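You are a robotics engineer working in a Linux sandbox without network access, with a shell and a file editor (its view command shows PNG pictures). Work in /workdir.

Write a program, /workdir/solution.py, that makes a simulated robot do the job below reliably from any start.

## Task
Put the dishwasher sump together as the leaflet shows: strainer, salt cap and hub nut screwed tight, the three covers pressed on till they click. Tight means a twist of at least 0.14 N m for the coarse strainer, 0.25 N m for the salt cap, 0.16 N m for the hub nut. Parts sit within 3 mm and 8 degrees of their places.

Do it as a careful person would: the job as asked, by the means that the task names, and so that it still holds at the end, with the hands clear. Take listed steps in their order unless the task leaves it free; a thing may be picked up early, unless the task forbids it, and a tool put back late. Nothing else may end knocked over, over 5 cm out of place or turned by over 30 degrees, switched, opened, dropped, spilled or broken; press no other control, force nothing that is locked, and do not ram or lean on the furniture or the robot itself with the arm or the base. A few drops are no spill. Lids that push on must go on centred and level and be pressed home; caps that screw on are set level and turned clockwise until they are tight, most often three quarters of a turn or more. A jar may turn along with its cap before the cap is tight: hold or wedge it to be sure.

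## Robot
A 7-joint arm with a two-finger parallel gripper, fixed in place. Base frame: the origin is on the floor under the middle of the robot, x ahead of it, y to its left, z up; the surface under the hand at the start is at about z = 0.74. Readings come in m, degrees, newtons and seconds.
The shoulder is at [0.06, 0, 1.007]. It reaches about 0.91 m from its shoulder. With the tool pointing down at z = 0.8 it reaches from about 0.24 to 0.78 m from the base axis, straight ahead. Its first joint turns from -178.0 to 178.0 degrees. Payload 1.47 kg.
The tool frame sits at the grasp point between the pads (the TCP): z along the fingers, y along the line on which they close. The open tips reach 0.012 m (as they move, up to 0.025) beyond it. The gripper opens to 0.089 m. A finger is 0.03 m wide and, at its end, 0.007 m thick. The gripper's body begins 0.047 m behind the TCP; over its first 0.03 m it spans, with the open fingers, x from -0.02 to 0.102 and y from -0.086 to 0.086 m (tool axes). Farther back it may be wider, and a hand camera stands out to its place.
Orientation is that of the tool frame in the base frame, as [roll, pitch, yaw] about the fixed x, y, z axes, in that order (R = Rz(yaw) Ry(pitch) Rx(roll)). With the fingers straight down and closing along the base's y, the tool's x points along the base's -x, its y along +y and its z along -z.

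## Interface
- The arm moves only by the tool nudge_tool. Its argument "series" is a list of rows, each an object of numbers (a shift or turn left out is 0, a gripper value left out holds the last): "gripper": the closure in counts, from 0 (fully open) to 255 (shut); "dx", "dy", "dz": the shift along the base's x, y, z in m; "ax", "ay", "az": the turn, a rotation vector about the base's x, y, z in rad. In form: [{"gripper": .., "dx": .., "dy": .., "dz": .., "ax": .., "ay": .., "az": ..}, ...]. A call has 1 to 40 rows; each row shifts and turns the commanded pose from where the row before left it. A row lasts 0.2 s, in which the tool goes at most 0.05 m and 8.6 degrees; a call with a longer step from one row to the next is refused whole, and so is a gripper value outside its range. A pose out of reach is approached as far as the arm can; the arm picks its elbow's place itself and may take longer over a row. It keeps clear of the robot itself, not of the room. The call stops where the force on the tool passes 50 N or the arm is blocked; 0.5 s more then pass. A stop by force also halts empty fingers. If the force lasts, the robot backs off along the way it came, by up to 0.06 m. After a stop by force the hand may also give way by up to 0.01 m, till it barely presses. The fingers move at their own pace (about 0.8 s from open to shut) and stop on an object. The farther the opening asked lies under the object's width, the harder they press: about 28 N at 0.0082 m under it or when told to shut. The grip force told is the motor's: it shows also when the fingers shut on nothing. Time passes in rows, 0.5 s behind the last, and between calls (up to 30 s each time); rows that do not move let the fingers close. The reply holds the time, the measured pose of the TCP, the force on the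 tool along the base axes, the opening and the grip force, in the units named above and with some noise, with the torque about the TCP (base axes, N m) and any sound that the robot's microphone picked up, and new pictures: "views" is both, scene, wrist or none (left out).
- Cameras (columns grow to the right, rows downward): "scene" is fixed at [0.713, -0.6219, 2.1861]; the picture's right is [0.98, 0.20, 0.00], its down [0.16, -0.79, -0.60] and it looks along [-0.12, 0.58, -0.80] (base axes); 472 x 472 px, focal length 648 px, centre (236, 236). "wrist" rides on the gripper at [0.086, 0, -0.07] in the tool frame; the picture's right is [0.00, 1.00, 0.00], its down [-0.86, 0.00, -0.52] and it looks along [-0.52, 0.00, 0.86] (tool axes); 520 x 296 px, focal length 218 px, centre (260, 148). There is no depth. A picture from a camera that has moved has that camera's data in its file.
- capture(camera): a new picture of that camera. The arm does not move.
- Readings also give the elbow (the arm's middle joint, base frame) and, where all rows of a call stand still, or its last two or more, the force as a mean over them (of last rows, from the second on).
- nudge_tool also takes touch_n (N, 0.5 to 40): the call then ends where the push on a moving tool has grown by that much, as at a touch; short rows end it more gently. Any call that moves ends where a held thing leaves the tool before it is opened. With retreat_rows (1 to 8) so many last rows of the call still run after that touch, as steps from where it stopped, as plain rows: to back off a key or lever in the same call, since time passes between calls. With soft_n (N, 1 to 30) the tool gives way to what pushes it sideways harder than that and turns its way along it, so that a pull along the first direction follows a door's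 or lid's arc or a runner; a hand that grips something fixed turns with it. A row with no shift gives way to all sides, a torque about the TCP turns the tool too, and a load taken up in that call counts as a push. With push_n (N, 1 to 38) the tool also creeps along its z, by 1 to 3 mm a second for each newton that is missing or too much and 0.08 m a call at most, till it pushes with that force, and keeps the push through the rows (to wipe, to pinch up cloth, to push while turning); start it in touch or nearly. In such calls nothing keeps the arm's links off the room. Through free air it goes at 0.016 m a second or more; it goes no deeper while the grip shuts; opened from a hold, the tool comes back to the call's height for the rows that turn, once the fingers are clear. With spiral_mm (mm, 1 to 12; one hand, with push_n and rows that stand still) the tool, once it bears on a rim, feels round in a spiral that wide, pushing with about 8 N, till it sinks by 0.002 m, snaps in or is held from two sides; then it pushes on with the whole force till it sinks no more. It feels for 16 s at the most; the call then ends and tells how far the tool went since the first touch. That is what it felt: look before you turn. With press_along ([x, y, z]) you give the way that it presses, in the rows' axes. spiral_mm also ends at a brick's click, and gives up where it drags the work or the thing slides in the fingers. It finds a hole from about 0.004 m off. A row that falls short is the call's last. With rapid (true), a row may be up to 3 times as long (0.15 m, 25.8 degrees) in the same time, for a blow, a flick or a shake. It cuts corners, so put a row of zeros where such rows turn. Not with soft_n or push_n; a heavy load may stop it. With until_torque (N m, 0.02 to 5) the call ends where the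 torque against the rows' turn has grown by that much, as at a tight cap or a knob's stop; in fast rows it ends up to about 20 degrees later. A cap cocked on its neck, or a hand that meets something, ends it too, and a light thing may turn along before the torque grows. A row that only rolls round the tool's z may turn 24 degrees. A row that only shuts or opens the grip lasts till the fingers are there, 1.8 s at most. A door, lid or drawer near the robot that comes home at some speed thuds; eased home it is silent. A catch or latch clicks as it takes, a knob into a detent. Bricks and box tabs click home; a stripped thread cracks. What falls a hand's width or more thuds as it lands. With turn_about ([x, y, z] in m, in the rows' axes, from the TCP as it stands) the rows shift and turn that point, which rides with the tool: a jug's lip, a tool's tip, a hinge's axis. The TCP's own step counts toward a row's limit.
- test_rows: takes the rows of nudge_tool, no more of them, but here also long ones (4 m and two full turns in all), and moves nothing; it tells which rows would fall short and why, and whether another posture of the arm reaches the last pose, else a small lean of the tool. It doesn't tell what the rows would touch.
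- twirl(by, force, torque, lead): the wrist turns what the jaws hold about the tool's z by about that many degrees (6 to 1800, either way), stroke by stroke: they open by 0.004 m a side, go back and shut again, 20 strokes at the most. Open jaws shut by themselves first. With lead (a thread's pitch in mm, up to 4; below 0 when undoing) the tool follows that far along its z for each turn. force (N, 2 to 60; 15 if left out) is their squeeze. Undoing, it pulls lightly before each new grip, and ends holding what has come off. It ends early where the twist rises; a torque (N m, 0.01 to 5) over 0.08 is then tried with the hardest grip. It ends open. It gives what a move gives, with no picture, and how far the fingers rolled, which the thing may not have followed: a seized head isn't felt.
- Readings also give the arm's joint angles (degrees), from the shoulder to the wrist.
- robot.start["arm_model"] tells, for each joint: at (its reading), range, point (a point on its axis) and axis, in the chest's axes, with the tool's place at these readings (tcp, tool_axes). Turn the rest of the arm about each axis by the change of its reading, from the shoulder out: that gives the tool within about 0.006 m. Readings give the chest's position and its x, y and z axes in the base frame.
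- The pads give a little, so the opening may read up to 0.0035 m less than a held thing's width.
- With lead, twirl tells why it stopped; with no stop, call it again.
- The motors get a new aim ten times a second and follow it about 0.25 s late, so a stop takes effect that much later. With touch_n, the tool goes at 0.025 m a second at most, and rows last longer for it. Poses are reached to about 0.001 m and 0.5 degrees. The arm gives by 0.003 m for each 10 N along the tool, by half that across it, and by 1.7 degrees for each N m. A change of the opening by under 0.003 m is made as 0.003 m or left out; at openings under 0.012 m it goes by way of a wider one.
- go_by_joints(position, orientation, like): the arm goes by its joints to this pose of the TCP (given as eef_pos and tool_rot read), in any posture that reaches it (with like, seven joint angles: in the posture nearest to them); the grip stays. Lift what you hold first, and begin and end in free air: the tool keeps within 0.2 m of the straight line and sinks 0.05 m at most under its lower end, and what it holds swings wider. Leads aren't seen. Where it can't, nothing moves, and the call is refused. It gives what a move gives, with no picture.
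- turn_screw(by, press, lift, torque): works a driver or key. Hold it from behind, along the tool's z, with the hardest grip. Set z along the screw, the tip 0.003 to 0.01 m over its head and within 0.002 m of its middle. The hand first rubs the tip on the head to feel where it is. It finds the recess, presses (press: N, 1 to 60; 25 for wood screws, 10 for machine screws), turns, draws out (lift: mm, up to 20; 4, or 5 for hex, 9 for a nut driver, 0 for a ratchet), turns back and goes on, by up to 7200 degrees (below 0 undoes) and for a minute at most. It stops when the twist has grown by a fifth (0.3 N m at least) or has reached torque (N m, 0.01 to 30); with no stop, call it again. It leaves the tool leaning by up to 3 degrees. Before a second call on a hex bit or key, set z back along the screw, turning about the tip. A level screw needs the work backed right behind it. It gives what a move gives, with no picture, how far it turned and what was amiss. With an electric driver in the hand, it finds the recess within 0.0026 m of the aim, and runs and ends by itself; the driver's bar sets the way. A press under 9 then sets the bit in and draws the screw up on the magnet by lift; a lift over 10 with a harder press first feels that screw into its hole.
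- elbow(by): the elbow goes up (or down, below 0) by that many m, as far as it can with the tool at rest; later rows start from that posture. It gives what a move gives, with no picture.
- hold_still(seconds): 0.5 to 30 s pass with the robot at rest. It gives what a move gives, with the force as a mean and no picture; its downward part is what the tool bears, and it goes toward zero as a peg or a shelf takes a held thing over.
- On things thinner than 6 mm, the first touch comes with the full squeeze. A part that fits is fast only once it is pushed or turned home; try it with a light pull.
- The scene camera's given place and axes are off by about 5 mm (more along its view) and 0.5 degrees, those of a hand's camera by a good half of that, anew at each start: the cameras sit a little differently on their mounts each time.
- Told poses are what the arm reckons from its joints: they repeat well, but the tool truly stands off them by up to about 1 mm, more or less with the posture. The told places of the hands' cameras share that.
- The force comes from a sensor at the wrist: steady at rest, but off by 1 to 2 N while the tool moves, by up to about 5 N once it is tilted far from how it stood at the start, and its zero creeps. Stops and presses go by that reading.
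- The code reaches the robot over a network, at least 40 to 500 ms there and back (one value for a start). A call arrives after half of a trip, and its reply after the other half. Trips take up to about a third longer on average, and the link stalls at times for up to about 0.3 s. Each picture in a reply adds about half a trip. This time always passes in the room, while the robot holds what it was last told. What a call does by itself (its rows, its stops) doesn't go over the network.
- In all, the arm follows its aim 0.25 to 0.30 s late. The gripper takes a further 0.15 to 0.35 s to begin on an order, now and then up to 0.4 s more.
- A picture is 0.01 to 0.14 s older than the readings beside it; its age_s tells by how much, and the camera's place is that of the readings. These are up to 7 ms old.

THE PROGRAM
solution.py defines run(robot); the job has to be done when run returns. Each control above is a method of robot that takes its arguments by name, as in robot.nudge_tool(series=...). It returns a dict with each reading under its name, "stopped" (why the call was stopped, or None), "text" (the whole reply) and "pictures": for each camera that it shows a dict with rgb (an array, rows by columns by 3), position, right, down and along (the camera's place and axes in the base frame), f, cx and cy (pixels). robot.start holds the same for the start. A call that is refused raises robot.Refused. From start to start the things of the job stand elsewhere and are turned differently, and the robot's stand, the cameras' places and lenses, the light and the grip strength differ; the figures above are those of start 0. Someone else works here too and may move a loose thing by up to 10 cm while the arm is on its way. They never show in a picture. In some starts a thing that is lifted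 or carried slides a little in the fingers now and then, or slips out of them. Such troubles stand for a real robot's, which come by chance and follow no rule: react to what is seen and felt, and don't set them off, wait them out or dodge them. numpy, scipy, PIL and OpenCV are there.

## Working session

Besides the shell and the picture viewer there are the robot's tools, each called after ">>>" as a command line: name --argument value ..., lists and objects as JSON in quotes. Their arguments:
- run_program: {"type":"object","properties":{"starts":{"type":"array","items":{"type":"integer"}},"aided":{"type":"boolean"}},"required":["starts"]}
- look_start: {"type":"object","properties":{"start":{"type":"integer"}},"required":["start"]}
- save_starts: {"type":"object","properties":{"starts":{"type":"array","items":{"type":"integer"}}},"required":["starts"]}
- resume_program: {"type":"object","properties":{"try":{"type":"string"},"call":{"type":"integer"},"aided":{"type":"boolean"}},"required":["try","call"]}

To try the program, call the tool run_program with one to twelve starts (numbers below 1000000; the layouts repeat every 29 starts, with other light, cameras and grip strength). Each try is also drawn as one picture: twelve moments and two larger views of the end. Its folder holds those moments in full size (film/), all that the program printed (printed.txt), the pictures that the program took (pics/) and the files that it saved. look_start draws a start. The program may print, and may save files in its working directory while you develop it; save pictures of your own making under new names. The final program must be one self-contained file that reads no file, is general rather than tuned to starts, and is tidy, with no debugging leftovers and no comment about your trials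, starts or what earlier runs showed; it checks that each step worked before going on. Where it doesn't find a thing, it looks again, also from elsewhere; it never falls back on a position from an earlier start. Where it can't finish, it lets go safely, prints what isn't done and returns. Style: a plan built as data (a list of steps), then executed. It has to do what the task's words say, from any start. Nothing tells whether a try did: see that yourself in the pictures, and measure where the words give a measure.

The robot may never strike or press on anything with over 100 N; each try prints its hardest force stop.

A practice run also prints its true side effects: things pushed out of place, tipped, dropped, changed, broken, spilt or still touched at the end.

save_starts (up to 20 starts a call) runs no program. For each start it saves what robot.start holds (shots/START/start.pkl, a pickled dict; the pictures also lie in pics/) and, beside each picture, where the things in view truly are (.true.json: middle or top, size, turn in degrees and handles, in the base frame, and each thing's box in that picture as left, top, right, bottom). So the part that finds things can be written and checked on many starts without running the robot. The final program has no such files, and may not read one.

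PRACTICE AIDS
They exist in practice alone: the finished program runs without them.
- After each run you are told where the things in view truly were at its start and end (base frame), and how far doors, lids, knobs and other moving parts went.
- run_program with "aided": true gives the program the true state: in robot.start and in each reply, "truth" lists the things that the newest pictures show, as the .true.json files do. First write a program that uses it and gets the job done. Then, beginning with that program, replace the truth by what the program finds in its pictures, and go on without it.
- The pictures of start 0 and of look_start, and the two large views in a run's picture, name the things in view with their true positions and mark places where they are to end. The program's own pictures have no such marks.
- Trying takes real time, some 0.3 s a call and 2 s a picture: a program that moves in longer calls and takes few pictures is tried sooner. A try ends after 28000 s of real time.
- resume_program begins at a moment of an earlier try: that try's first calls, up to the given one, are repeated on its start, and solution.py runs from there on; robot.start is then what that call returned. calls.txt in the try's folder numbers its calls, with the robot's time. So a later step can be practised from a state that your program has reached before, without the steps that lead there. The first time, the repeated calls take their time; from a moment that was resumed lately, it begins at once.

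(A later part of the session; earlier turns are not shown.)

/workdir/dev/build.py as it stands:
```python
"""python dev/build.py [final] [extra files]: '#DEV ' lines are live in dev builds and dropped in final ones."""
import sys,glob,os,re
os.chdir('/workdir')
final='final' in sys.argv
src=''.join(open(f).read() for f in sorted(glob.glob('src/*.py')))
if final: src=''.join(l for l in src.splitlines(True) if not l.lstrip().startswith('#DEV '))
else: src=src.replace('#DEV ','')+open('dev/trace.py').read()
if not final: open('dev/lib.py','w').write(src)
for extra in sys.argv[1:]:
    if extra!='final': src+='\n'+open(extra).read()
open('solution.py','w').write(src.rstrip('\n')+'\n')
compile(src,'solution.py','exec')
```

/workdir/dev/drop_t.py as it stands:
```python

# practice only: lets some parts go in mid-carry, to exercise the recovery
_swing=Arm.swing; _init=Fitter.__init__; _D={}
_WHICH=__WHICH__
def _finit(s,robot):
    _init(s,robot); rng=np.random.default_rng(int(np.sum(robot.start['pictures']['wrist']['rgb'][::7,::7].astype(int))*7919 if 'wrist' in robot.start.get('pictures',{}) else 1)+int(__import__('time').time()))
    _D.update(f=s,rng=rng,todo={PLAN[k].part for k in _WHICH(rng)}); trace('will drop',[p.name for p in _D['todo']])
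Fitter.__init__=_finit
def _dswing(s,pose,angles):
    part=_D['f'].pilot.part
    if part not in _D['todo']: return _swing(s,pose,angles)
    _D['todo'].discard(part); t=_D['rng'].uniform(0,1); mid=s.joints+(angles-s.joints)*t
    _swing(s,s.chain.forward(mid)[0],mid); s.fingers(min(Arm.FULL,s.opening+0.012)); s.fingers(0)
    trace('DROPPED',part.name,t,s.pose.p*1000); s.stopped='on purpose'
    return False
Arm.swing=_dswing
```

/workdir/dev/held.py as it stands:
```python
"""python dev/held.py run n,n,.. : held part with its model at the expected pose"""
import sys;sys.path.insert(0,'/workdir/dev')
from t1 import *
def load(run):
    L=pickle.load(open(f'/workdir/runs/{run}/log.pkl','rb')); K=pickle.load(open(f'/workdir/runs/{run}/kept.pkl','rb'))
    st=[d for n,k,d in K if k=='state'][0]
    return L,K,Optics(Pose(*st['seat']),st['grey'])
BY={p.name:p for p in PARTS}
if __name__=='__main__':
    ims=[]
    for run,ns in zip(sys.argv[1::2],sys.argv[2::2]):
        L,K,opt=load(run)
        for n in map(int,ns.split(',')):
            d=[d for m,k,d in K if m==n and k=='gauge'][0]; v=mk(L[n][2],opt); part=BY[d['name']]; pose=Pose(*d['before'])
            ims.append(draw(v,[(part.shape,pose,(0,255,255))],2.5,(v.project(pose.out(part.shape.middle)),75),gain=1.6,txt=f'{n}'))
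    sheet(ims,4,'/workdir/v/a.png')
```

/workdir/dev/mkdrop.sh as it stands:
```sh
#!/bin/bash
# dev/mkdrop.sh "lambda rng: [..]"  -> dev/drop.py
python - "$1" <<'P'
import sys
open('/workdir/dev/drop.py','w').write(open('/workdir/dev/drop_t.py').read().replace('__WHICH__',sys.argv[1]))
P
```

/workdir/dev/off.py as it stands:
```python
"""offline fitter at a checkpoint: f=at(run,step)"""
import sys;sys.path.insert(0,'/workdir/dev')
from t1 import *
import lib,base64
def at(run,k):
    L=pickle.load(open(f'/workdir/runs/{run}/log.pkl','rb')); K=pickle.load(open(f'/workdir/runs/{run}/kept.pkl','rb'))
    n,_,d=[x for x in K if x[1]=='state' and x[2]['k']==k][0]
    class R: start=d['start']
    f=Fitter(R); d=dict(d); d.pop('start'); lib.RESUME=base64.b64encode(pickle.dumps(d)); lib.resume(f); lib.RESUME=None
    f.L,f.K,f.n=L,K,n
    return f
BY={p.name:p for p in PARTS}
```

```bash
cd /workdir && dev/mkdrop.sh "lambda rng: [10,12]" && python dev/build.py dev/drop.py dev/rec.py && tail -40 solution.py
```

```text
_WHICH=lambda rng: [10,12]
def _finit(s,robot):
    _init(s,robot); rng=np.random.default_rng(int(np.sum(robot.start['pictures']['wrist']['rgb'][::7,::7].astype(int))*7919 if 'wrist' in robot.start.get('pictures',{}) else 1)+int(__import__('time').time()))
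    _D.update(f=s,rng=rng,todo={PLAN[k].part for k in _WHICH(rng)}); trace('will drop',[p.name for p in _D['todo']])
Fitter.__init__=_finit
def _dswing(s,pose,angles):
    part=_D['f'].pilot.part
    if part not in _D['todo']: return _swing(s,pose,angles)
    _D['todo'].discard(part); t=_D['rng'].uniform(0,1); mid=s.joints+(angles-s.joints)*t
    _swing(s,s.chain.forward(mid)[0],mid); s.fingers(min(Arm.FULL,s.opening+0.012)); s.fingers(0)
    trace('DROPPED',part.name,t,s.pose.p*1000); s.stopped='on purpose'
    return False
Arm.swing=_dswing


import pickle as _pk, time as _tm, traceback as _tb
class _Rec:
    def __init__(s,r): s._r=r; s.start=r.start; s.Refused=r.Refused; s.log=[('start',{},r.start)]; s.tag=''; s.kept=[]; _REC[0]=s
    def __getattr__(s,n):
        f=getattr(s._r,n)
        def g(**k):
            try: o=f(**k)
            except s.Refused as e:
                trace('   REFUSED',n,e); raise
            o['tag']=s.tag; s.log.append((n,k,o))
            known=('clock','eef_pos','tool_rot','contact_force','ft_torque','gripper_width','grasp_force','joint','elbow','chest','mean force','stopped in row','stops so far')
            extra=[l for l in o['text'].splitlines() if not l.startswith(known) and 'picture' not in l]
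            opts={a:b for a,b in k.items() if a not in('series','position','orientation','like','views','press_along')}
            if 'eef_pos' in o and (extra or o['stopped'] or 'push_n' in opts):
                trace('   ',n,opts,'->',np.array(o['eef_pos'])*1000,'F',o.get('mean force',o['contact_force']),'Tz',o['ft_torque'][2],'w',o['gripper_width']*1000,o['grasp_force'],extra,(o['stopped'] or '')[:70].replace('stopped in ','').replace('the force on the tool changed by as much as was asked','TOUCH'))
            return o
        return g
_run=run
def run(robot):
    robot=_Rec(robot); t0=_tm.time(); c0=_tm.process_time()
    try: _run(robot)
    except Exception: trace(_tb.format_exc()); raise
    finally:
        trace('wall',_tm.time()-t0,'cpu',_tm.process_time()-c0,'MB',__import__('resource').getrusage(0).ru_maxrss/1024,'pics',sum('wrist' in o.get('pictures',{}) for _,_,o in robot.log))
        open('log.txt','w').write('\n'.join(_LINES)+'\n'); _pk.dump(robot.log,open('log.pkl','wb')); _pk.dump(robot.kept,open('kept.pkl','wb'))
```

>>> run_program --starts '[260,261,262,263,264,265,266,267]' --aided true

```text
start 260: the program ran to its end; ended at 1366 s after 486 calls; force stops 0; side effects: none; picture: runs/054_start260/film.png
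truly, at the start (base frame, m): dishwasher sump middle [0.519, 0.378, 0.811], turned -45.0 degrees; valve ball middle [0.103, 0.455, 0.75], turned -1.0 degrees; pump impeller middle [0.368, 0.599, 0.764], turned -66.0 degrees; mesh filter middle [0.2, 0.476, 0.771], turned 146.0 degrees; flood float middle [0.06, 0.537, 0.751], turned 48.0 degrees; salt cap seal middle [0.599, 0.138, 0.763], turned -54.0 degrees; bearing ring middle [0.647, 0.07, 0.763], turned -54.0 degrees; spray arm middle [0.85, 0.037, 0.755], turned -123.0 degrees; thrust washer middle [0.724, 0.126, 0.762], turned -54.0 degrees; valve cap middle [0.219, 0.607, 0.766], turned -45.0 degrees; pump cover middle [0.272, 0.554, 0.767], turned -45.0 degrees; coarse strainer middle [0.263, 0.669, 0.78], turned 43.0 degrees; float dome middle [0.336, 0.31, 0.76], turned -116.0 degrees; salt cap middle [0.732, 0.273, 0.763], turned -70.0 degrees; hub nut middle [0.861, 0.206, 0.756], turned -149.0 degrees; sump parts board middle [0.275, 0.551, 0.748], turned -45.0 degrees
truly, at the end (base frame, m): dishwasher sump middle [0.518, 0.377, 0.811], turned -46.0 degrees; mesh filter middle [0.412, 0.415, 0.797], turned 123.0 degrees; flood float middle [0.63, 0.347, 0.789], turned -50.0 degrees; salt cap seal middle [0.552, 0.271, 0.78], turned -25.0 degrees; spray arm middle [0.543, 0.402, 0.856], turned 133.0 degrees; valve cap middle [0.491, 0.491, 0.792], turned -69.0 degrees; pump cover middle [0.476, 0.337, 0.794], turned -106.0 degrees; coarse strainer middle [0.412, 0.414, 0.807], turned 22.0 degrees; float dome middle [0.63, 0.347, 0.798], turned -132.0 degrees; salt cap middle [0.551, 0.271, 0.793], turned 147.0 degrees; hub nut middle [0.543, 0.401, 0.879], turned -111.0 degrees; sump leaflet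 middle [0.728, 0.559, 0.873], turned -43.0 degrees; sump parts board middle [0.275, 0.551, 0.748], turned -45.0 degrees; spray arm board middle [0.728, 0.138, 0.752], turned -57.0 degrees
salt cap seal: there is no way to take it
bearing ring: the arm stopped on its way (on purpose)
thrust washer: the arm stopped on its way (on purpose)
thrust washer: it slipped out of the fingers
thrust washer: the fingers did not close on it
thrust washer: it slipped out of the fingers

start 261: the program ran to its end; ended at 1024 s after 332 calls; force stops 0; side effects: none; picture: runs/054_start261/film.png
truly, at the start (base frame, m): dishwasher sump middle [0.437, 0.372, 0.811], turned -46.0 degrees; valve ball middle [0.128, 0.405, 0.75], turned 107.0 degrees; pump impeller middle [0.168, 0.449, 0.764], turned 142.0 degrees; mesh filter middle [0.011, 0.61, 0.759], turned 160.0 degrees; flood float middle [0.079, 0.658, 0.751], turned 170.0 degrees; salt cap seal middle [0.549, 0.101, 0.763], turned -39.0 degrees; bearing ring middle [0.613, 0.049, 0.763], turned -39.0 degrees; spray arm middle [0.815, 0.147, 0.761], turned 31.0 degrees; thrust washer middle [0.673, 0.122, 0.762], turned -39.0 degrees; valve cap middle [0.148, 0.607, 0.766], turned -45.0 degrees; pump cover middle [0.201, 0.554, 0.767], turned -45.0 degrees; coarse strainer middle [0.313, 0.551, 0.78], turned -64.0 degrees; float dome middle [0.269, 0.669, 0.772], turned 149.0 degrees; salt cap middle [0.607, 0.213, 0.763], turned 161.0 degrees; hub nut middle [0.691, 0.261, 0.762], turned -5.0 degrees; sump parts board middle [0.204, 0.551, 0.748], turned -45.0 degrees
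truly, at the end (base frame, m): dishwasher sump middle [0.436, 0.371, 0.811], turned -47.0 degrees; mesh filter middle [0.331, 0.41, 0.797], turned 119.0 degrees; flood float middle [0.548, 0.34, 0.789], turned 115.0 degrees; salt cap seal middle [0.469, 0.265, 0.78], turned -42.0 degrees; spray arm middle [0.461, 0.395, 0.856], turned 132.0 degrees; valve cap middle [0.411, 0.485, 0.792], turned -76.0 degrees; pump cover middle [0.394, 0.331, 0.794], turned -61.0 degrees; coarse strainer middle [0.331, 0.409, 0.807], turned -72.0 degrees; float dome middle [0.548, 0.339, 0.798], turned 110.0 degrees; salt cap middle [0.468, 0.264, 0.793], turned -68.0 degrees; hub nut middle [0.461, 0.395, 0.879], turned -34.0 degrees; sump leaflet middle [0.635, 0.575, 0.873], turned -41.0 degrees; sump parts board middle [0.204, 0.551, 0.748], turned -45.0 degrees; spray arm board middle [0.668, 0.124, 0.752], turned -38.0 degrees
bearing ring: the arm stopped on its way (on purpose)
thrust washer: the arm stopped on its way (on purpose)
thrust washer: the arm stopped on its way (stopped in row 6: the held thing left the tool; the commanded pose is now the measured one)

start 262: the program ran to its end; ended at 1284 s after 402 calls; force stops 0; side effects: none; picture: runs/054_start262/film.png
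truly, at the start (base frame, m): dishwasher sump middle [0.614, 0.269, 0.811], turned -47.0 degrees; valve ball middle [0.46, 0.552, 0.762], turned -20.0 degrees; pump impeller middle [0.396, 0.259, 0.758], turned 139.0 degrees; mesh filter middle [0.468, 0.14, 0.759], turned -3.0 degrees; flood float middle [0.186, 0.406, 0.751], turned 32.0 degrees; salt cap seal middle [0.713, 0.014, 0.763], turned -48.0 degrees; bearing ring middle [0.768, -0.047, 0.763], turned -48.0 degrees; spray arm middle [0.838, -0.129, 0.761], turned 59.0 degrees; thrust washer middle [0.839, 0.016, 0.762], turned -48.0 degrees; valve cap middle [0.325, 0.501, 0.766], turned -45.0 degrees; pump cover middle [0.378, 0.448, 0.767], turned -45.0 degrees; coarse strainer middle [0.477, 0.438, 0.78], turned -138.0 degrees; float dome middle [0.235, 0.513, 0.76], turned -145.0 degrees; salt cap middle [0.908, 0.067, 0.763], turned 69.0 degrees; hub nut middle [0.857, 0.189, 0.762], turned -137.0 degrees; sump parts board middle [0.381, 0.445, 0.748], turned -45.0 degrees
truly, at the end (base frame, m): dishwasher sump middle [0.614, 0.27, 0.811], turned -47.0 degrees; mesh filter middle [0.51, 0.309, 0.797], turned 10.0 degrees; flood float middle [0.725, 0.237, 0.789], turned 9.0 degrees; salt cap seal middle [0.645, 0.163, 0.78], turned -28.0 degrees; spray arm middle [0.64, 0.294, 0.856], turned -50.0 degrees; valve cap middle [0.59, 0.384, 0.792], turned -70.0 degrees; pump cover middle [0.571, 0.23, 0.794], turned -70.0 degrees; coarse strainer middle [0.509, 0.309, 0.807], turned -148.0 degrees; float dome middle [0.726, 0.237, 0.798], turned 169.0 degrees; salt cap middle [0.645, 0.162, 0.793], turned -148.0 degrees; hub nut middle [0.639, 0.294, 0.879], turned -124.0 degrees; sump leaflet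 middle [0.807, 0.465, 0.873], turned -39.0 degrees; sump parts board middle [0.381, 0.445, 0.748], turned -45.0 degrees; spray arm board middle [0.834, 0.02, 0.752], turned -47.0 degrees
bearing ring: the arm stopped on its way (on purpose)
thrust washer: the arm stopped on its way (on purpose)
thrust washer: it slipped out of the fingers
thrust washer: the arm stopped on its way (stopped in row 5: the held thing left the tool; the commanded pose is now the measured one)
thrust washer: it slipped out of the fingers

start 263: the program ran to its end; ended at 1103 s after 484 calls; force stops 0; side effects: none; picture: runs/054_start263/film.png
truly, at the start (base frame, m): dishwasher sump middle [0.512, 0.215, 0.811], turned -45.0 degrees; pump impeller middle [0.115, 0.465, 0.752], turned 104.0 degrees; mesh filter middle [0.35, 0.344, 0.771], turned -51.0 degrees; flood float middle [0.47, 0.439, 0.751], turned 125.0 degrees; salt cap seal middle [0.596, -0.035, 0.763], turned -52.0 degrees; bearing ring middle [0.647, -0.1, 0.763], turned -52.0 degrees; spray arm middle [0.754, -0.154, 0.761], turned -149.0 degrees; thrust washer middle [0.722, -0.042, 0.762], turned -52.0 degrees; valve cap middle [0.218, 0.466, 0.766], turned -45.0 degrees; pump cover middle [0.272, 0.413, 0.767], turned -45.0 degrees; coarse strainer middle [0.352, 0.168, 0.768], turned 36.0 degrees; float dome middle [0.335, 0.528, 0.772], turned -60.0 degrees; salt cap middle [0.491, 0.001, 0.751], turned 6.0 degrees; hub nut middle [0.733, 0.075, 0.762], turned 76.0 degrees
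truly, at the end (base frame, m): dishwasher sump middle [0.512, 0.214, 0.811], turned -46.0 degrees; mesh filter middle [0.407, 0.251, 0.797], turned -66.0 degrees; flood float middle [0.624, 0.184, 0.789], turned 102.0 degrees; salt cap seal middle [0.545, 0.108, 0.78], turned -21.0 degrees; spray arm middle [0.536, 0.238, 0.856], turned 135.0 degrees; valve cap middle [0.485, 0.328, 0.792], turned -76.0 degrees; pump cover middle [0.47, 0.174, 0.794], turned -105.0 degrees; coarse strainer middle [0.406, 0.251, 0.807], turned 44.0 degrees; float dome middle [0.624, 0.184, 0.798], turned -99.0 degrees; salt cap middle [0.546, 0.108, 0.793], turned -127.0 degrees; hub nut middle [0.743, 0.079, 0.762], turned 74.0 degrees; sump parts board middle [0.275, 0.409, 0.748], turned -45.0 degrees
bearing ring: the arm stopped on its way (on purpose)
bearing ring: the fingers met something
thrust washer: the arm stopped on its way (on purpose)
thrust washer: the arm stopped on its way (the held thing left the tool; the commanded pose is now the measured one)
thrust washer: it is not to be seen
thrust washer: it is not to be seen
thrust washer: it is not to be seen
thrust washer: it is not to be seen
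thrust washer: it is not to be seen
thrust washer: it is not to be seen
Stopped, as the thrust washer could not be fitted. Not done: thrust washer, hub nut.

start 264: the program ran to its end; ended at 1188 s after 449 calls; force stops 0; side effects: none; picture: runs/054_start264/film.png
truly, at the start (base frame, m): dishwasher sump middle [0.496, 0.331, 0.811], turned -45.0 degrees; valve ball middle [0.153, 0.473, 0.762], turned -38.0 degrees; pump impeller middle [0.064, 0.56, 0.752], turned 96.0 degrees; mesh filter middle [0.378, 0.175, 0.759], turned -40.0 degrees; flood float middle [0.199, 0.377, 0.763], turned 168.0 degrees; salt cap seal middle [0.569, 0.088, 0.763], turned -45.0 degrees; bearing ring middle [0.627, 0.029, 0.763], turned -45.0 degrees; spray arm middle [0.82, 0.008, 0.757], turned -80.0 degrees; thrust washer middle [0.694, 0.096, 0.762], turned -45.0 degrees; valve cap middle [0.181, 0.57, 0.766], turned -48.0 degrees; pump cover middle [0.231, 0.515, 0.767], turned -48.0 degrees; coarse strainer middle [0.378, 0.49, 0.78], turned 133.0 degrees; float dome middle [0.07, 0.44, 0.76], turned 147.0 degrees; salt cap middle [0.554, -0.032, 0.751], turned -9.0 degrees; hub nut middle [0.775, 0.257, 0.75], turned -148.0 degrees; sump parts board middle [0.234, 0.511, 0.748], turned -48.0 degrees
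truly, at the end (base frame, m): dishwasher sump middle [0.495, 0.331, 0.811], turned -45.0 degrees; mesh filter middle [0.389, 0.366, 0.797], turned -19.0 degrees; flood float middle [0.608, 0.303, 0.789], turned 131.0 degrees; salt cap seal middle [0.53, 0.226, 0.78], turned -56.0 degrees; spray arm middle [0.52, 0.356, 0.856], turned -45.0 degrees; thrust washer middle [0.626, 0.24, 0.754], turned -36.0 degrees; valve cap middle [0.467, 0.444, 0.792], turned -79.0 degrees; pump cover middle [0.455, 0.29, 0.794], turned -101.0 degrees; coarse strainer middle [0.389, 0.366, 0.807], turned 121.0 degrees; float dome middle [0.609, 0.303, 0.798], turned 87.0 degrees; salt cap middle [0.531, 0.225, 0.793], turned 133.0 degrees; hub nut middle [0.775, 0.257, 0.75], turned -148.0 degrees; sump parts board middle [0.234, 0.511, 0.748], turned -48.0 degrees
bearing ring: the arm stopped on its way (on purpose)
thrust washer: the arm stopped on its way (on purpose)
thrust washer: it is not to be seen
thrust washer: it is not to be seen
thrust washer: it is not to be seen
thrust washer: it is not to be seen
thrust washer: it is not to be seen
thrust washer: it is not to be seen
thrust washer: it is not to be seen
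Stopped, as the thrust washer could not be fitted. Not done: thrust washer, hub nut.

start 265: the program ran to its end; ended at 1141 s after 379 calls; force stops 0; side effects: none; picture: runs/054_start265/film.png
truly, at the start (base frame, m): dishwasher sump middle [0.512, 0.286, 0.811], turned -45.0 degrees; valve ball middle [0.218, 0.603, 0.75], turned -150.0 degrees; pump impeller middle [0.275, 0.228, 0.752], turned 51.0 degrees; mesh filter middle [0.335, 0.591, 0.771], turned 103.0 degrees; flood float middle [0.344, 0.249, 0.751], turned 28.0 degrees; salt cap seal middle [0.593, 0.028, 0.763], turned -43.0 degrees; bearing ring middle [0.654, -0.029, 0.763], turned -43.0 degrees; spray arm middle [0.84, -0.086, 0.756], turned -45.0 degrees; thrust washer middle [0.718, 0.041, 0.762], turned -43.0 degrees; valve cap middle [0.224, 0.535, 0.766], turned -43.0 degrees; pump cover middle [0.279, 0.484, 0.767], turned -43.0 degrees; coarse strainer middle [0.315, 0.377, 0.78], turned -48.0 degrees; float dome middle [0.127, 0.581, 0.76], turned -109.0 degrees; salt cap middle [0.683, 0.164, 0.763], turned 65.0 degrees; hub nut middle [0.494, 0.029, 0.75], turned 7.0 degrees; sump parts board middle [0.282, 0.48, 0.748], turned -43.0 degrees
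truly, at the end (base frame, m): dishwasher sump middle [0.51, 0.285, 0.811], turned -46.0 degrees; mesh filter middle [0.405, 0.322, 0.797], turned 79.0 degrees; flood float middle [0.623, 0.255, 0.789], turned 6.0 degrees; salt cap seal middle [0.545, 0.179, 0.78], turned 6.0 degrees; spray arm middle [0.535, 0.309, 0.856], turned -47.0 degrees; valve cap middle [0.484, 0.398, 0.792], turned -74.0 degrees; pump cover middle [0.469, 0.244, 0.794], turned -102.0 degrees; coarse strainer middle [0.405, 0.321, 0.807], turned -57.0 degrees; float dome middle [0.623, 0.255, 0.798], turned -170.0 degrees; salt cap middle [0.545, 0.178, 0.793], turned -75.0 degrees; hub nut middle [0.536, 0.309, 0.879], turned 83.0 degrees; sump leaflet middle [0.745, 0.486, 0.873], turned -41.0 degrees; sump parts board middle [0.282, 0.48, 0.748], turned -43.0 degrees; spray arm board middle [0.715, 0.051, 0.752], turned -44.0 degrees
bearing ring: the arm stopped on its way (on purpose)
thrust washer: the arm stopped on its way (on purpose)
thrust washer: the fingers did not close on it
thrust washer: the fingers did not close on it
thrust washer: it slipped out of the fingers

start 266: the program ran to its end; ended at 1161 s after 368 calls; force stops 0; side effects: none; picture: runs/054_start266/film.png
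truly, at the start (base frame, m): dishwasher sump middle [0.472, 0.237, 0.811], turned -43.0 degrees; valve ball middle [0.054, 0.411, 0.75], turned 148.0 degrees; pump impeller middle [0.259, 0.204, 0.752], turned 163.0 degrees; mesh filter middle [0.035, 0.469, 0.759], turned 36.0 degrees; flood float middle [0.345, 0.368, 0.759], turned 38.0 degrees; salt cap seal middle [0.563, -0.004, 0.763], turned -44.0 degrees; bearing ring middle [0.623, -0.062, 0.763], turned -44.0 degrees; spray arm middle [0.818, 0.036, 0.761], turned 35.0 degrees; thrust washer middle [0.689, 0.007, 0.762], turned -44.0 degrees; valve cap middle [0.183, 0.501, 0.766], turned -45.0 degrees; pump cover middle [0.236, 0.448, 0.767], turned -45.0 degrees; coarse strainer middle [0.266, 0.529, 0.78], turned -72.0 degrees; float dome middle [0.179, 0.284, 0.767], turned -85.0 degrees; salt cap middle [0.615, -0.138, 0.759], turned -130.0 degrees; hub nut middle [0.715, -0.141, 0.758], turned -55.0 degrees; sump parts board middle [0.24, 0.445, 0.748], turned -45.0 degrees
truly, at the end (base frame, m): dishwasher sump middle [0.471, 0.234, 0.811], turned -44.0 degrees; mesh filter middle [0.364, 0.267, 0.797], turned -19.0 degrees; flood float middle [0.585, 0.208, 0.789], turned -75.0 degrees; salt cap seal middle [0.507, 0.129, 0.78], turned -23.0 degrees; spray arm middle [0.495, 0.259, 0.856], turned -44.0 degrees; valve cap middle [0.44, 0.347, 0.792], turned -82.0 degrees; pump cover middle [0.431, 0.192, 0.794], turned -105.0 degrees; coarse strainer middle [0.364, 0.267, 0.807], turned -100.0 degrees; float dome middle [0.585, 0.208, 0.798], turned -137.0 degrees; salt cap middle [0.509, 0.129, 0.793], turned 2.0 degrees; hub nut middle [0.495, 0.259, 0.879], turned 31.0 degrees; sump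 leaflet middle [0.659, 0.473, 0.873], turned -48.0 degrees; sump parts board middle [0.24, 0.445, 0.748], turned -45.0 degrees; spray arm board middle [0.683, 0.009, 0.752], turned -43.0 degrees
bearing ring: the arm stopped on its way (on purpose)
thrust washer: the arm stopped on its way (on purpose)
thrust washer: the fingers did not close on it

start 267: the program ran to its end; ended at 1351 s after 447 calls; force stops 0; side effects: none; picture: runs/054_start267/film.png
truly, at the start (base frame, m): dishwasher sump middle [0.477, 0.392, 0.811], turned -45.0 degrees; valve ball middle [0.363, 0.66, 0.762], turned -53.0 degrees; pump impeller middle [0.264, 0.33, 0.752], turned -68.0 degrees; mesh filter middle [0.074, 0.651, 0.759], turned 17.0 degrees; flood float middle [0.224, 0.483, 0.763], turned 28.0 degrees; salt cap seal middle [0.558, 0.15, 0.763], turned -48.0 degrees; bearing ring middle [0.613, 0.088, 0.763], turned -48.0 degrees; spray arm middle [0.778, 0.024, 0.756], turned -85.0 degrees; thrust washer middle [0.684, 0.152, 0.762], turned -48.0 degrees; valve cap middle [0.2, 0.651, 0.766], turned -45.0 degrees; pump cover middle [0.253, 0.597, 0.767], turned -45.0 degrees; coarse strainer middle [0.312, 0.282, 0.768], turned -145.0 degrees; float dome middle [0.236, 0.721, 0.772], turned 95.0 degrees; salt cap middle [0.699, 0.328, 0.76], turned 37.0 degrees; hub nut middle [0.609, 0.255, 0.762], turned 21.0 degrees; sump parts board middle [0.257, 0.594, 0.748], turned -45.0 degrees
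truly, at the end (base frame, m): dishwasher sump middle [0.476, 0.387, 0.811], turned -45.0 degrees; mesh filter middle [0.37, 0.421, 0.797], turned -19.0 degrees; flood float middle [0.589, 0.359, 0.789], turned -1.0 degrees; salt cap seal middle [0.511, 0.28, 0.78], turned -5.0 degrees; spray arm middle [0.5, 0.412, 0.856], turned -43.0 degrees; valve cap middle [0.447, 0.5, 0.792], turned -68.0 degrees; pump cover middle [0.435, 0.346, 0.794], turned -106.0 degrees; coarse strainer middle [0.37, 0.422, 0.807], turned -126.0 degrees; float dome middle [0.589, 0.359, 0.798], turned 50.0 degrees; salt cap middle [0.512, 0.281, 0.793], turned -105.0 degrees; hub nut middle [0.5, 0.412, 0.879], turned 29.0 degrees; sump leaflet middle [0.667, 0.593, 0.873], turned -40.0 degrees; spray arm board middle [0.679, 0.16, 0.752], turned -49.0 degrees; sump parts board middle [0.257, 0.594, 0.748], turned -45.0 degrees
coarse strainer: the arm stopped on its way (stopped in row 1: the held thing left the tool; the commanded pose is now the measured one)
bearing ring: the arm stopped on its way (on purpose)
bearing ring: the arm stopped on its way (the held thing left the tool; the commanded pose is now the measured one)
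thrust washer: the arm stopped on its way (on purpose)
```

```bash
cd /workdir && python dev/verify.py 054; cat dev/lg.sh; echo; dev/lg.sh 054_start264 12 13 60
```

```text
260 ball 0.5/788/12 | bearing 0.7/844/0 | float do 0.7/798/0 | flood fl 0.7/789/0 | impeller 0.4/790/0 | mesh 1.0/797/0 | nut 0.4/879/0 | pump cov 0.4/794/0 | salt cap 0.8/793/0 | seal 0.8/780/0 | spray ar 0.7/856/0 | strainer 0.6/807/0 | valve ca 0.8/792/0 | washer 0.4/866/0
261 ball 1.3/788/3 | bearing 0.6/844/0 | float do 0.2/798/0 | flood fl 1.2/789/0 | impeller 0.6/790/0 | mesh 0.2/797/0 | nut 0.6/879/0 | pump cov 0.6/794/0 | salt cap 0.4/793/0 | seal 1.8/780/0 | spray ar 0.6/856/0 | strainer 1.1/807/0 | valve ca 0.7/792/0 | washer 0.6/866/0
262 ball 1.1/788/2 | bearing 0.4/844/180 | float do 0.8/798/0 | flood fl 1.3/789/0 | impeller 0.7/790/0 | mesh 0.8/797/0 | nut 0.6/879/0 | pump cov 0.7/794/0 | salt cap 1.0/793/0 | seal 0.7/780/0 | spray ar 0.4/856/0 | strainer 0.2/807/0 | valve ca 0.3/792/0 | washer 0.4/866/180
263 ball 0.7/788/10 | bearing 0.7/844/0 | float do 0.7/798/0 | flood fl 0.7/789/0 | impeller 0.4/790/0 | mesh 0.5/797/0 | nut 260.3/762/0 | pump cov 0.4/794/0 | salt cap 0.8/793/0 | seal 0.8/780/0 | spray ar 1.2/856/0 | strainer 0.6/807/0 | valve ca 0.8/792/0 | washer 1819.0/741/180
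264 ball 0.3/788/20 | bearing 0.4/844/0 | float do 0.9/798/0 | flood fl 0.3/789/0 | impeller 0.0/790/0 | mesh 0.4/797/0 | nut 273.7/750/0 | pump cov 1.0/794/0 | salt cap 0.6/793/0 | seal 1.1/780/0 | spray ar 0.4/856/0 | strainer 0.4/807/0 | valve ca 0.3/792/0 | washer 157.1/754/66
265 ball 0.7/788/7 | bearing 0.9/844/0 | float do 0.5/798/0 | flood fl 0.5/789/0 | impeller 0.8/790/0 | mesh 0.5/797/0 | nut 0.9/879/0 | pump cov 1.0/794/0 | salt cap 1.5/793/0 | seal 1.6/780/0 | spray ar 0.4/856/0 | strainer 1.3/807/0 | valve ca 0.7/792/0 | washer 1.1/866/0
266 ball 0.7/788/9 | bearing 0.4/844/0 | float do 0.5/798/0 | flood fl 0.5/789/0 | impeller 0.4/790/0 | mesh 0.6/797/0 | nut 0.4/879/0 | pump cov 0.4/794/0 | salt cap 0.9/793/0 | seal 1.3/780/0 | spray ar 0.4/856/0 | strainer 0.6/807/0 | valve ca 0.8/792/0 | washer 0.4/866/0
267 ball 1.1/788/9 | bearing 0.8/844/180 | float do 0.3/798/0 | flood fl 0.3/789/0 | impeller 0.0/790/0 | mesh 1.4/797/0 | nut 0.8/879/0 | pump cov 0.0/794/0 | salt cap 0.6/793/0 | seal 1.0/780/0 | spray ar 0.8/856/0 | strainer 0.4/807/0 | valve ca 0.7/792/0 | washer 0.8/866/0
#!/bin/bash
# dev/lg.sh run fromstep tostep [maxlines]
awk -v a=$2 -v b=$3 '/======== STEP/{k=$4; s=1} (s&&k>=a&&k<=b)||(!s&&a<0)' /workdir/runs/$1/log.txt | grep -v "travel" | sed -e 's/the force on the tool changed by as much as was ask.*/TOUCH/' -e 's/nudge_tool//' -e 's/  */ /g' -e 's/\[ /[/g' -e 's/ \]/]/g' | cut -c1-190 | head -${4:-80}

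[271] ======== STEP 12 thrust washer clock 786.00
[271] plan thrust washer lean 0.00 [-0. -0. 22.2] 0.00 44.00
[274] close look thrust washer 0.79 [-1.2 1. 0.2] 0.00 0.00
[277] gripped [-0.2 -0.3 -0.9] 29.60 30.00 28.20 [0.8 -0.1 0.7]
[277] gauge thrust washer 0.50 [-0.2 -0.3 0.1] [-0. 0.4 -0.] 
[278] lifted True [0.1 -0. 0.]
[281] {} -> [623.1 242.2 941.7] F [0.65, 0.42, 0.55] Tz -0.01 w 41.40 0.10 ['heard: thud'] 
[282] DROPPED thrust washer 0.50 [623.2 242. 941.6]
[282] SETBACK thrust washer the arm stopped on its way (on purpose)
[289] board 1.37 1.49 [-0.5 1.4 -0.] 0.15
[289] board 1.52 1.36 [5.5 5.5 0.] 0.39
[289] seen thrust washer 0.00 None None
[309] seen thrust washer 0.00 None None
[309] SETBACK thrust washer it is not to be seen
[332] seen thrust washer 0.00 None None
[332] SETBACK thrust washer it is not to be seen
[355] seen thrust washer 0.00 None None
[355] SETBACK thrust washer it is not to be seen
[378] seen thrust washer 0.00 None None
[378] SETBACK thrust washer it is not to be seen
[401] seen thrust washer 0.00 None None
[401] SETBACK thrust washer it is not to be seen
[424] seen thrust washer 0.00 None None
[424] SETBACK thrust washer it is not to be seen
[447] seen thrust washer 0.00 None None
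[447] SETBACK thrust washer it is not to be seen
[447] STUCK the thrust washer could not be fitted
[449] wall 1181.19 cpu 85.57 MB 298.91 pics 154
```

```bash
cd /workdir && dev/lg.sh 054_start263 12 13 50; cat dev/lost.py; cat dev/lostt.py; cat dev/truths.py
```

```text
[314] ======== STEP 12 thrust washer clock 778.80
[314] plan thrust washer lean 0.00 [-0. 0. 22.2] 0.00 44.00
[316] close look thrust washer 0.79 [-1.3 1. 0.] 0.00 0.00
[319] gripped [0.2 -0.2 -1.3] 29.60 30.00 27.90 [-0.2 -0.6 0.4]
[319] gauge thrust washer 0.62 [0.6 0.5 0.1] [0. 0.1 0.] 
[320] lifted True [-0.1 -0.4 -0.2]
[323] {} -> [662.1 116.3 948.5] F [-0.44, -0.59, 0.32] Tz 0.01 w 41.60 0.10 ['heard: thud'] 
[324] DROPPED thrust washer 0.48 [662.1 116.3 948.5]
[324] SETBACK thrust washer the arm stopped on its way (on purpose)
[331] board 1.35 1.45 [0.2 1.5 -0.] 0.66
[331] board 1.57 1.75 [4.2 4.6 0.] 0.38
[331] seen thrust washer 0.89 [663.1 115. 740.] 0.00
[331] plan thrust washer lean 0.00 [8. -0. 25.4] 3.16 37.00
[334] close look thrust washer 0.82 [-0.4 0.1 -0.] 0.00 0.00
[337] gripped [0.5 -0. -0.6] 29.60 30.00 28.10 [-0.2 -0.5 0.9]
[337] gauge thrust washer 0.66 [-0.3 -0.1 -0.] [0. 0. 0.] 
[338] lifted True [0.3 0.1 0.]
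[340] go_by_joints {} -> [603.2 183.7 943.1] F [-0.6, 0.2, 0.7] Tz 0.02 w 0.00 22.60 ['heard: thud', 'stopped: the held thing left the tool; the commanded pose is now the measured one'] the 
[340] SETBACK thrust washer the arm stopped on its way (the held thing left the tool; the commanded pose is now the measured one)
[347] board 1.37 1.47 [0.6 1.2 -0.] 0.24
[347] board 1.34 1.59 [-4.2 -4.2 -0.] 0.10
[347] seen thrust washer 0.00 None None
[367] seen thrust washer 0.00 None None
[367] SETBACK thrust washer it is not to be seen
[390] seen thrust washer 0.00 None None
[390] SETBACK thrust washer it is not to be seen
[413] seen thrust washer 0.00 None None
[413] SETBACK thrust washer it is not to be seen
[436] seen thrust washer 0.00 None None
[436] SETBACK thrust washer it is not to be seen
[459] seen thrust washer 0.00 None None
[459] SETBACK thrust washer it is not to be seen
[482] seen thrust washer 0.00 None None
[482] SETBACK thrust washer it is not to be seen
[482] STUCK the thrust washer could not be fitted
[484] wall 1242.00 cpu 113.52 MB 300.92 pics 163
"""python dev/lost.py run name ...: the last look-about pictures after the last drop, cropped round the true place"""
import sys,re;sys.path.insert(0,'/workdir/dev')
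from held import *
ims=[]
a=sys.argv[1:]
for run,name in zip(a[0::2],a[1::2]):
    L=pickle.load(open(f'/workdir/runs/{run}/log.pkl','rb')); opt=Optics()
    n0=int(re.findall(r'\[(\d+)\] DROPPED',open(f'/workdir/runs/{run}/log.txt').read())[-1])
    T=[t for m in range(len(L)-1,-1,-1) for t in L[m][2].get('truth',[]) if t['name']==name][0]
    c=np.array(T['centre']); vs=[]
    for n in range(n0+2,min(len(L),n0+32)):
        if 'wrist' in L[n][2].get('pictures',{}):
            v=mk(L[n][2],opt)
            if v.shows(c[None])[0]: vs.append((np.linalg.norm(v.camera.p-c),n,v))
    for d,n,v in sorted(vs,key=lambda x:x[0])[:2]:
        ims.append(draw(v,[],2.2,(v.project(c),70),gain=1.4,txt=f'{run[-3:]} {n} T{T["tilt"]}'))
    del L
sheet(ims,4,'/workdir/v/a.png')
"""offline look for a dropped part in the views that followed its drop"""
import sys,re,time;sys.path.insert(0,'/workdir/dev')
from off import *
np.set_printoptions(suppress=True,precision=0)
def lost(run,k):
    f=at(run,k); part=PLAN[k].part; L=f.L
    n0=int(re.findall(r'\[(\d+)\] DROPPED '+part.name,open(f'/workdir/runs/{run}/log.txt').read())[-1])
    ns=[n for n in range(n0+1,min(len(L),n0+40)) if 'wrist' in L[n][2].get('pictures',{})]
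    views=[mk(L[n][2],f.arm.optics) for n in ns[:13]]
    T=[t for m in range(min(len(L)-1,ns[:13][-1]),-1,-1) for t in L[m][2].get('truth',[]) if t['name']==part.name][0]
    f.bench.poses.pop(part,None); spot=np.array([*L[n0][2]['eef_pos'][:2],TABLE])
    return f,part,views,spot,T
if __name__=='__main__':
    for run,k in zip(sys.argv[1::2],sys.argv[2::2]):
        f,part,views,spot,T=lost(run,int(k)); t=time.time()
        merit,pose=f.bench.locate(part,views[:3],spot+flat_grid(0.16,0.004),0.004)
        print(run,part.name,round(merit,2),pose and (pose.out(part.shape.middle)-T['centre'])*1000,pose and round(pose.tilt),T['tilt'],round(time.time()-t,1))
        print('   spots',[(s.out(part.shape.middle)-T['centre'])*1000 for s in f.bench.spots(part,views[:3],spot+flat_grid(0.16,0.004),0.004)[:4]])
"""python dev/truths.py run name [from to]: truth changes of a thing"""
import sys,pickle
L=pickle.load(open(f'/workdir/runs/{sys.argv[1]}/log.pkl','rb'))
for name in sys.argv[2].split(','):
    last=None
    for n,(c,k,o) in enumerate(L):
        if len(sys.argv)>3 and not int(sys.argv[3])<=n<=int(sys.argv[4]): continue
        for t in o.get('truth',[]):
            if name in t['name']:
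                s=(t['centre'],t.get('yaw'),t.get('tilt'),t.get('foot_top_z'))
                if s!=last: print(n,o['clock'],t['name'],*s)
                last=s
```

```bash
cd /workdir && dev/lg.sh 054_start262 12 12 70; echo; dev/lg.sh 054_start260 6 6 60
```

```text
[297] ======== STEP 12 thrust washer clock 814.20
[297] plan thrust washer lean 22.50 [-8.6 0. 22.1] 0.00 44.00
[299] close look thrust washer 0.75 [-0.2 -1. -0.] 0.00 0.00
[302] gripped [0.4 0.2 0.1] 29.60 30.00 27.90 [0.3 0.7 -0.5]
[302] gauge thrust washer 0.57 [-0.4 -0.2 0.] [0. 0.3 0.3] 
[303] lifted True [-0.3 0.1 0.]
[306] {} -> [742.7 209. 946.5] F [0.26, 0.82, -0.41] Tz -0.03 w 41.60 0.10 ['heard: thud'] 
[307] DROPPED thrust washer 0.61 [742.7 208.9 946.5]
[307] SETBACK thrust washer the arm stopped on its way (on purpose)
[314] board 1.49 1.50 [-0.3 0.6 -0.] 0.04
[314] seen thrust washer 0.92 [754.1 140.8 740.] 0.00
[314] plan thrust washer lean 0.00 [4. -0. 25.4] 2.71 37.00
[317] close look thrust washer 0.73 [-0.5 -0.3 -0.] 0.00 0.00
[319] {'touch_n': 4} -> [750.3 142.1 765.2] F [0.18, 0.69, 0.4] Tz 0.00 w 36.90 0.10 [] row 10: TOUCH
[321] gripped [-0.5 0.3 0.5] 29.90 30.00 27.40 [0.4 1. 0.1]
[321] gauge thrust washer 0.52 [-0.6 -0.5 -0.] [-0. 0.3 0.] 
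[322] {'touch_n': 10} -> [750. 141.9 781.7] F [0.54, 0.69, -0.77] Tz 0.00 w 0.00 22.80 [] row 7: the held thing left the tool; the commanded pose is 
[322] lifted False [-0.3 0.1 -0.3]
[322] SETBACK thrust washer it slipped out of the fingers
[330] board 1.52 1.52 [0.5 -0.5 -0.] 0.07
[330] seen thrust washer 0.86 [755.3 142.8 740.] 0.00
[330] plan thrust washer lean 0.00 [8. -0. 25.4] 4.71 44.00
[333] close look thrust washer 0.73 [-0.9 -0.2 -0.1] 0.00 0.00
[336] gripped [-0.1 0.1 0.3] 29.60 30.00 27.80 [0.4 0.9 1.2]
[336] gauge thrust washer 0.47 [0.2 -0.3 0.] [0. 0.3 -0.] 
[337] lifted True [-0.2 0.2 -0.2]
[338] {} -> [731.5 141.4 938.6] F [0.3, 0.4, -1.6] Tz 0.00 w 0.00 21.20 ['heard: thud'] row 5: the held thing left the tool; the commanded pose is 
[338] SETBACK thrust washer the arm stopped on its way (stopped in row 5: the held thing left the tool; the commanded pose is now the measured one)
[345] board 1.53 1.59 [1.7 -1.4 -0.] 0.95
[345] board 1.53 1.57 [0.6 -0.5 -0.] 0.08
[345] seen thrust washer 0.91 [741.4 138.9 740.] 0.00
[345] plan thrust washer lean 0.00 [0. -0. 25.4] 4.44 44.00
[348] close look thrust washer 0.73 [-0.4 -0.1 -0.] 0.00 0.00
[351] gripped [0.1 0.3 0.5] 29.90 30.00 28.30 [0.3 0.6 1.4]
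[351] gauge thrust washer 0.47 [-0.2 -0.3 -0.] [0. 0.2 -0.] 
[352] {'touch_n': 10} -> [741.4 139.3 780.4] F [0.6, 0.3, -0.5] Tz 0.01 w 0.00 15.50 [] row 6: the held thing left the tool; the commanded pose is 
[352] lifted False [-0.3 -0.2 0.4]
[352] SETBACK thrust washer it slipped out of the fingers
[360] board 1.55 1.56 [0.5 -0.5 -0.] 0.10
[360] seen thrust washer 0.87 [737.8 131.8 740.1] 0.00
[360] plan thrust washer lean 0.00 [0. -0. 25.4] 3.86 44.00
[363] close look thrust washer 0.75 [-0.5 0.1 -0.1] 0.00 0.00
[366] gripped [-0.7 0.1 0.2] 29.10 30.00 27.40 [0.2 0.6 2.8]
[366] gauge thrust washer 0.40 [0.3 -0.2 0.] [0. 0.1 -0.] 
[367] lifted True [-0. -0.1 -0.4]
[370] gauge thrust washer 0.81 [-0. 0.6 -0.2] [0. -0.3 0.] 
[370] sump now 0.79 [-0.6 0.1 0.] 0.09
[372] down thrust washer 88.15 [-0.1 -0.2] [0.8 0.7 -0.9]
[375] sump now 0.79 [0.3 0.4 -0.] -0.06
[375] ON SEAT thrust washer 0.74 0.54 [0.3 0.2 87.9] 0.35

[134] ======== STEP 6 salt cap seal clock 306.20
[134] plan salt cap seal lean 45.00 [0. -11.2 45.6] 0.55 24.00
[137] close look salt cap seal 0.69 [-0.8 1.4 0.2] 0.00 0.00
[147] board 0.98 1.42 [-0.2 4.1 -0.] 1.10
[147] board 0.99 1.00 [-3. 2.8 0.] 0.18
[147] seen salt cap seal 0.63 [600.7 150.8 761.3] 11.47
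[147] plan salt cap seal lean 33.92 [0. -11.2 45.6] 0.22 24.00
[150] close look salt cap seal 0.49 [0.2 -0.2 -0.3] 0.00 11.47
[155] board 1.42 1.43 [0.2 0.1 -0.] 0.03
[155] seen salt cap seal 0.64 [600.9 150.9 761.] 0.00
[159] board 1.43 1.44 [1.2 -2.2 -0.] 0.23
[159] seen salt cap seal 0.70 [600.7 151.3 761.] 0.00
[159] plan salt cap seal lean 45.00 [-0. -11.2 45.6] 5.20 24.00
[162] close look salt cap seal 0.46 [0.1 0.5 -0.1] 0.00 0.00
[172] board 0.88 1.37 [9. -0.1 -0.] 1.35
[172] seen salt cap seal 0.72 [610.8 157.5 759.3] 10.27
[172] plan salt cap seal lean 35.61 [-0. -11.2 45.6] 4.11 24.00
[175] close look salt cap seal 0.60 [0.8 -0.8 1.4] 18.00 10.27
[185] board 1.29 1.43 [-0.9 2.7 -0.] 0.03
[185] board 0.58 0.60 [-11. 0.7 0.] 4.94
[185] seen salt cap seal 0.74 [611.8 168.4 760.7] 18.00
[185] SETBACK salt cap seal there is no way to take it
[192] board 1.40 1.41 [-0.5 -0.5 -0.] 0.09
[192] seen salt cap seal 0.79 [611.9 168.2 760.7] 18.00
[192] plan salt cap seal lean 0.29 [-0. -22.3 29.1] 1.42 23.50
[195] close look salt cap seal 0.68 [0.2 -0.9 -0.] 18.00 18.00
[197] {'touch_n': 4} -> [606.4 145.7 789.1] F [-2.11, 0.29, 4.6] Tz -0.02 w 23.20 0.50 [] row 11: TOUCH
[199] gripped [-0.2 -0.3 -0.6] 9.90 9.50 27.90 [-0.2 0.5 0.6]
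[199] gauge salt cap seal 0.64 [0.2 -0.5 -0.6] [9.8 -1. 0.1] 
[200] lifted True [-0.1 0. -0.]
[203] gauge salt cap seal 0.68 [0.5 -0.1 0.4] [0.2 -0.2 0.] 
[203] sump now 0.65 [-2.1 1.2 0.] 0.26
[205] slipped on 13.59 [-0.6 1.5 0.4] 9.90
[211] {'touch_n': 4} -> [552.1 272.3 818.2] F [-1.77, 0.04, 3.91] Tz -0.02 w 36.00 0.10 [] row 18: TOUCH
[211] on the rim 15.87 [-1.8 0. 3.9]
[213] {'touch_n': 4} -> [552.9 271.4 815.1] F [0.0, 0.2, 0.3] Tz -0.01 w 46.30 0.50 [] row 4: TOUCH
[214] push 0.70 [-0.5 -0.3 3.3] []
[215] push -5.00 [0.3 -1.1 1.5] []
[216] push -6.20 [0.1 -1.9 1.7] []
[217] push -9.00 [0.7 -0.5 1.4] []
[218] smoothed 0.84 True
[220] sump now 0.74 [0.6 -0.8 0.] -0.30
[220] ON SEAT salt cap seal 0.69 0.69 [1.2 0.2 -0.] 0.58
```

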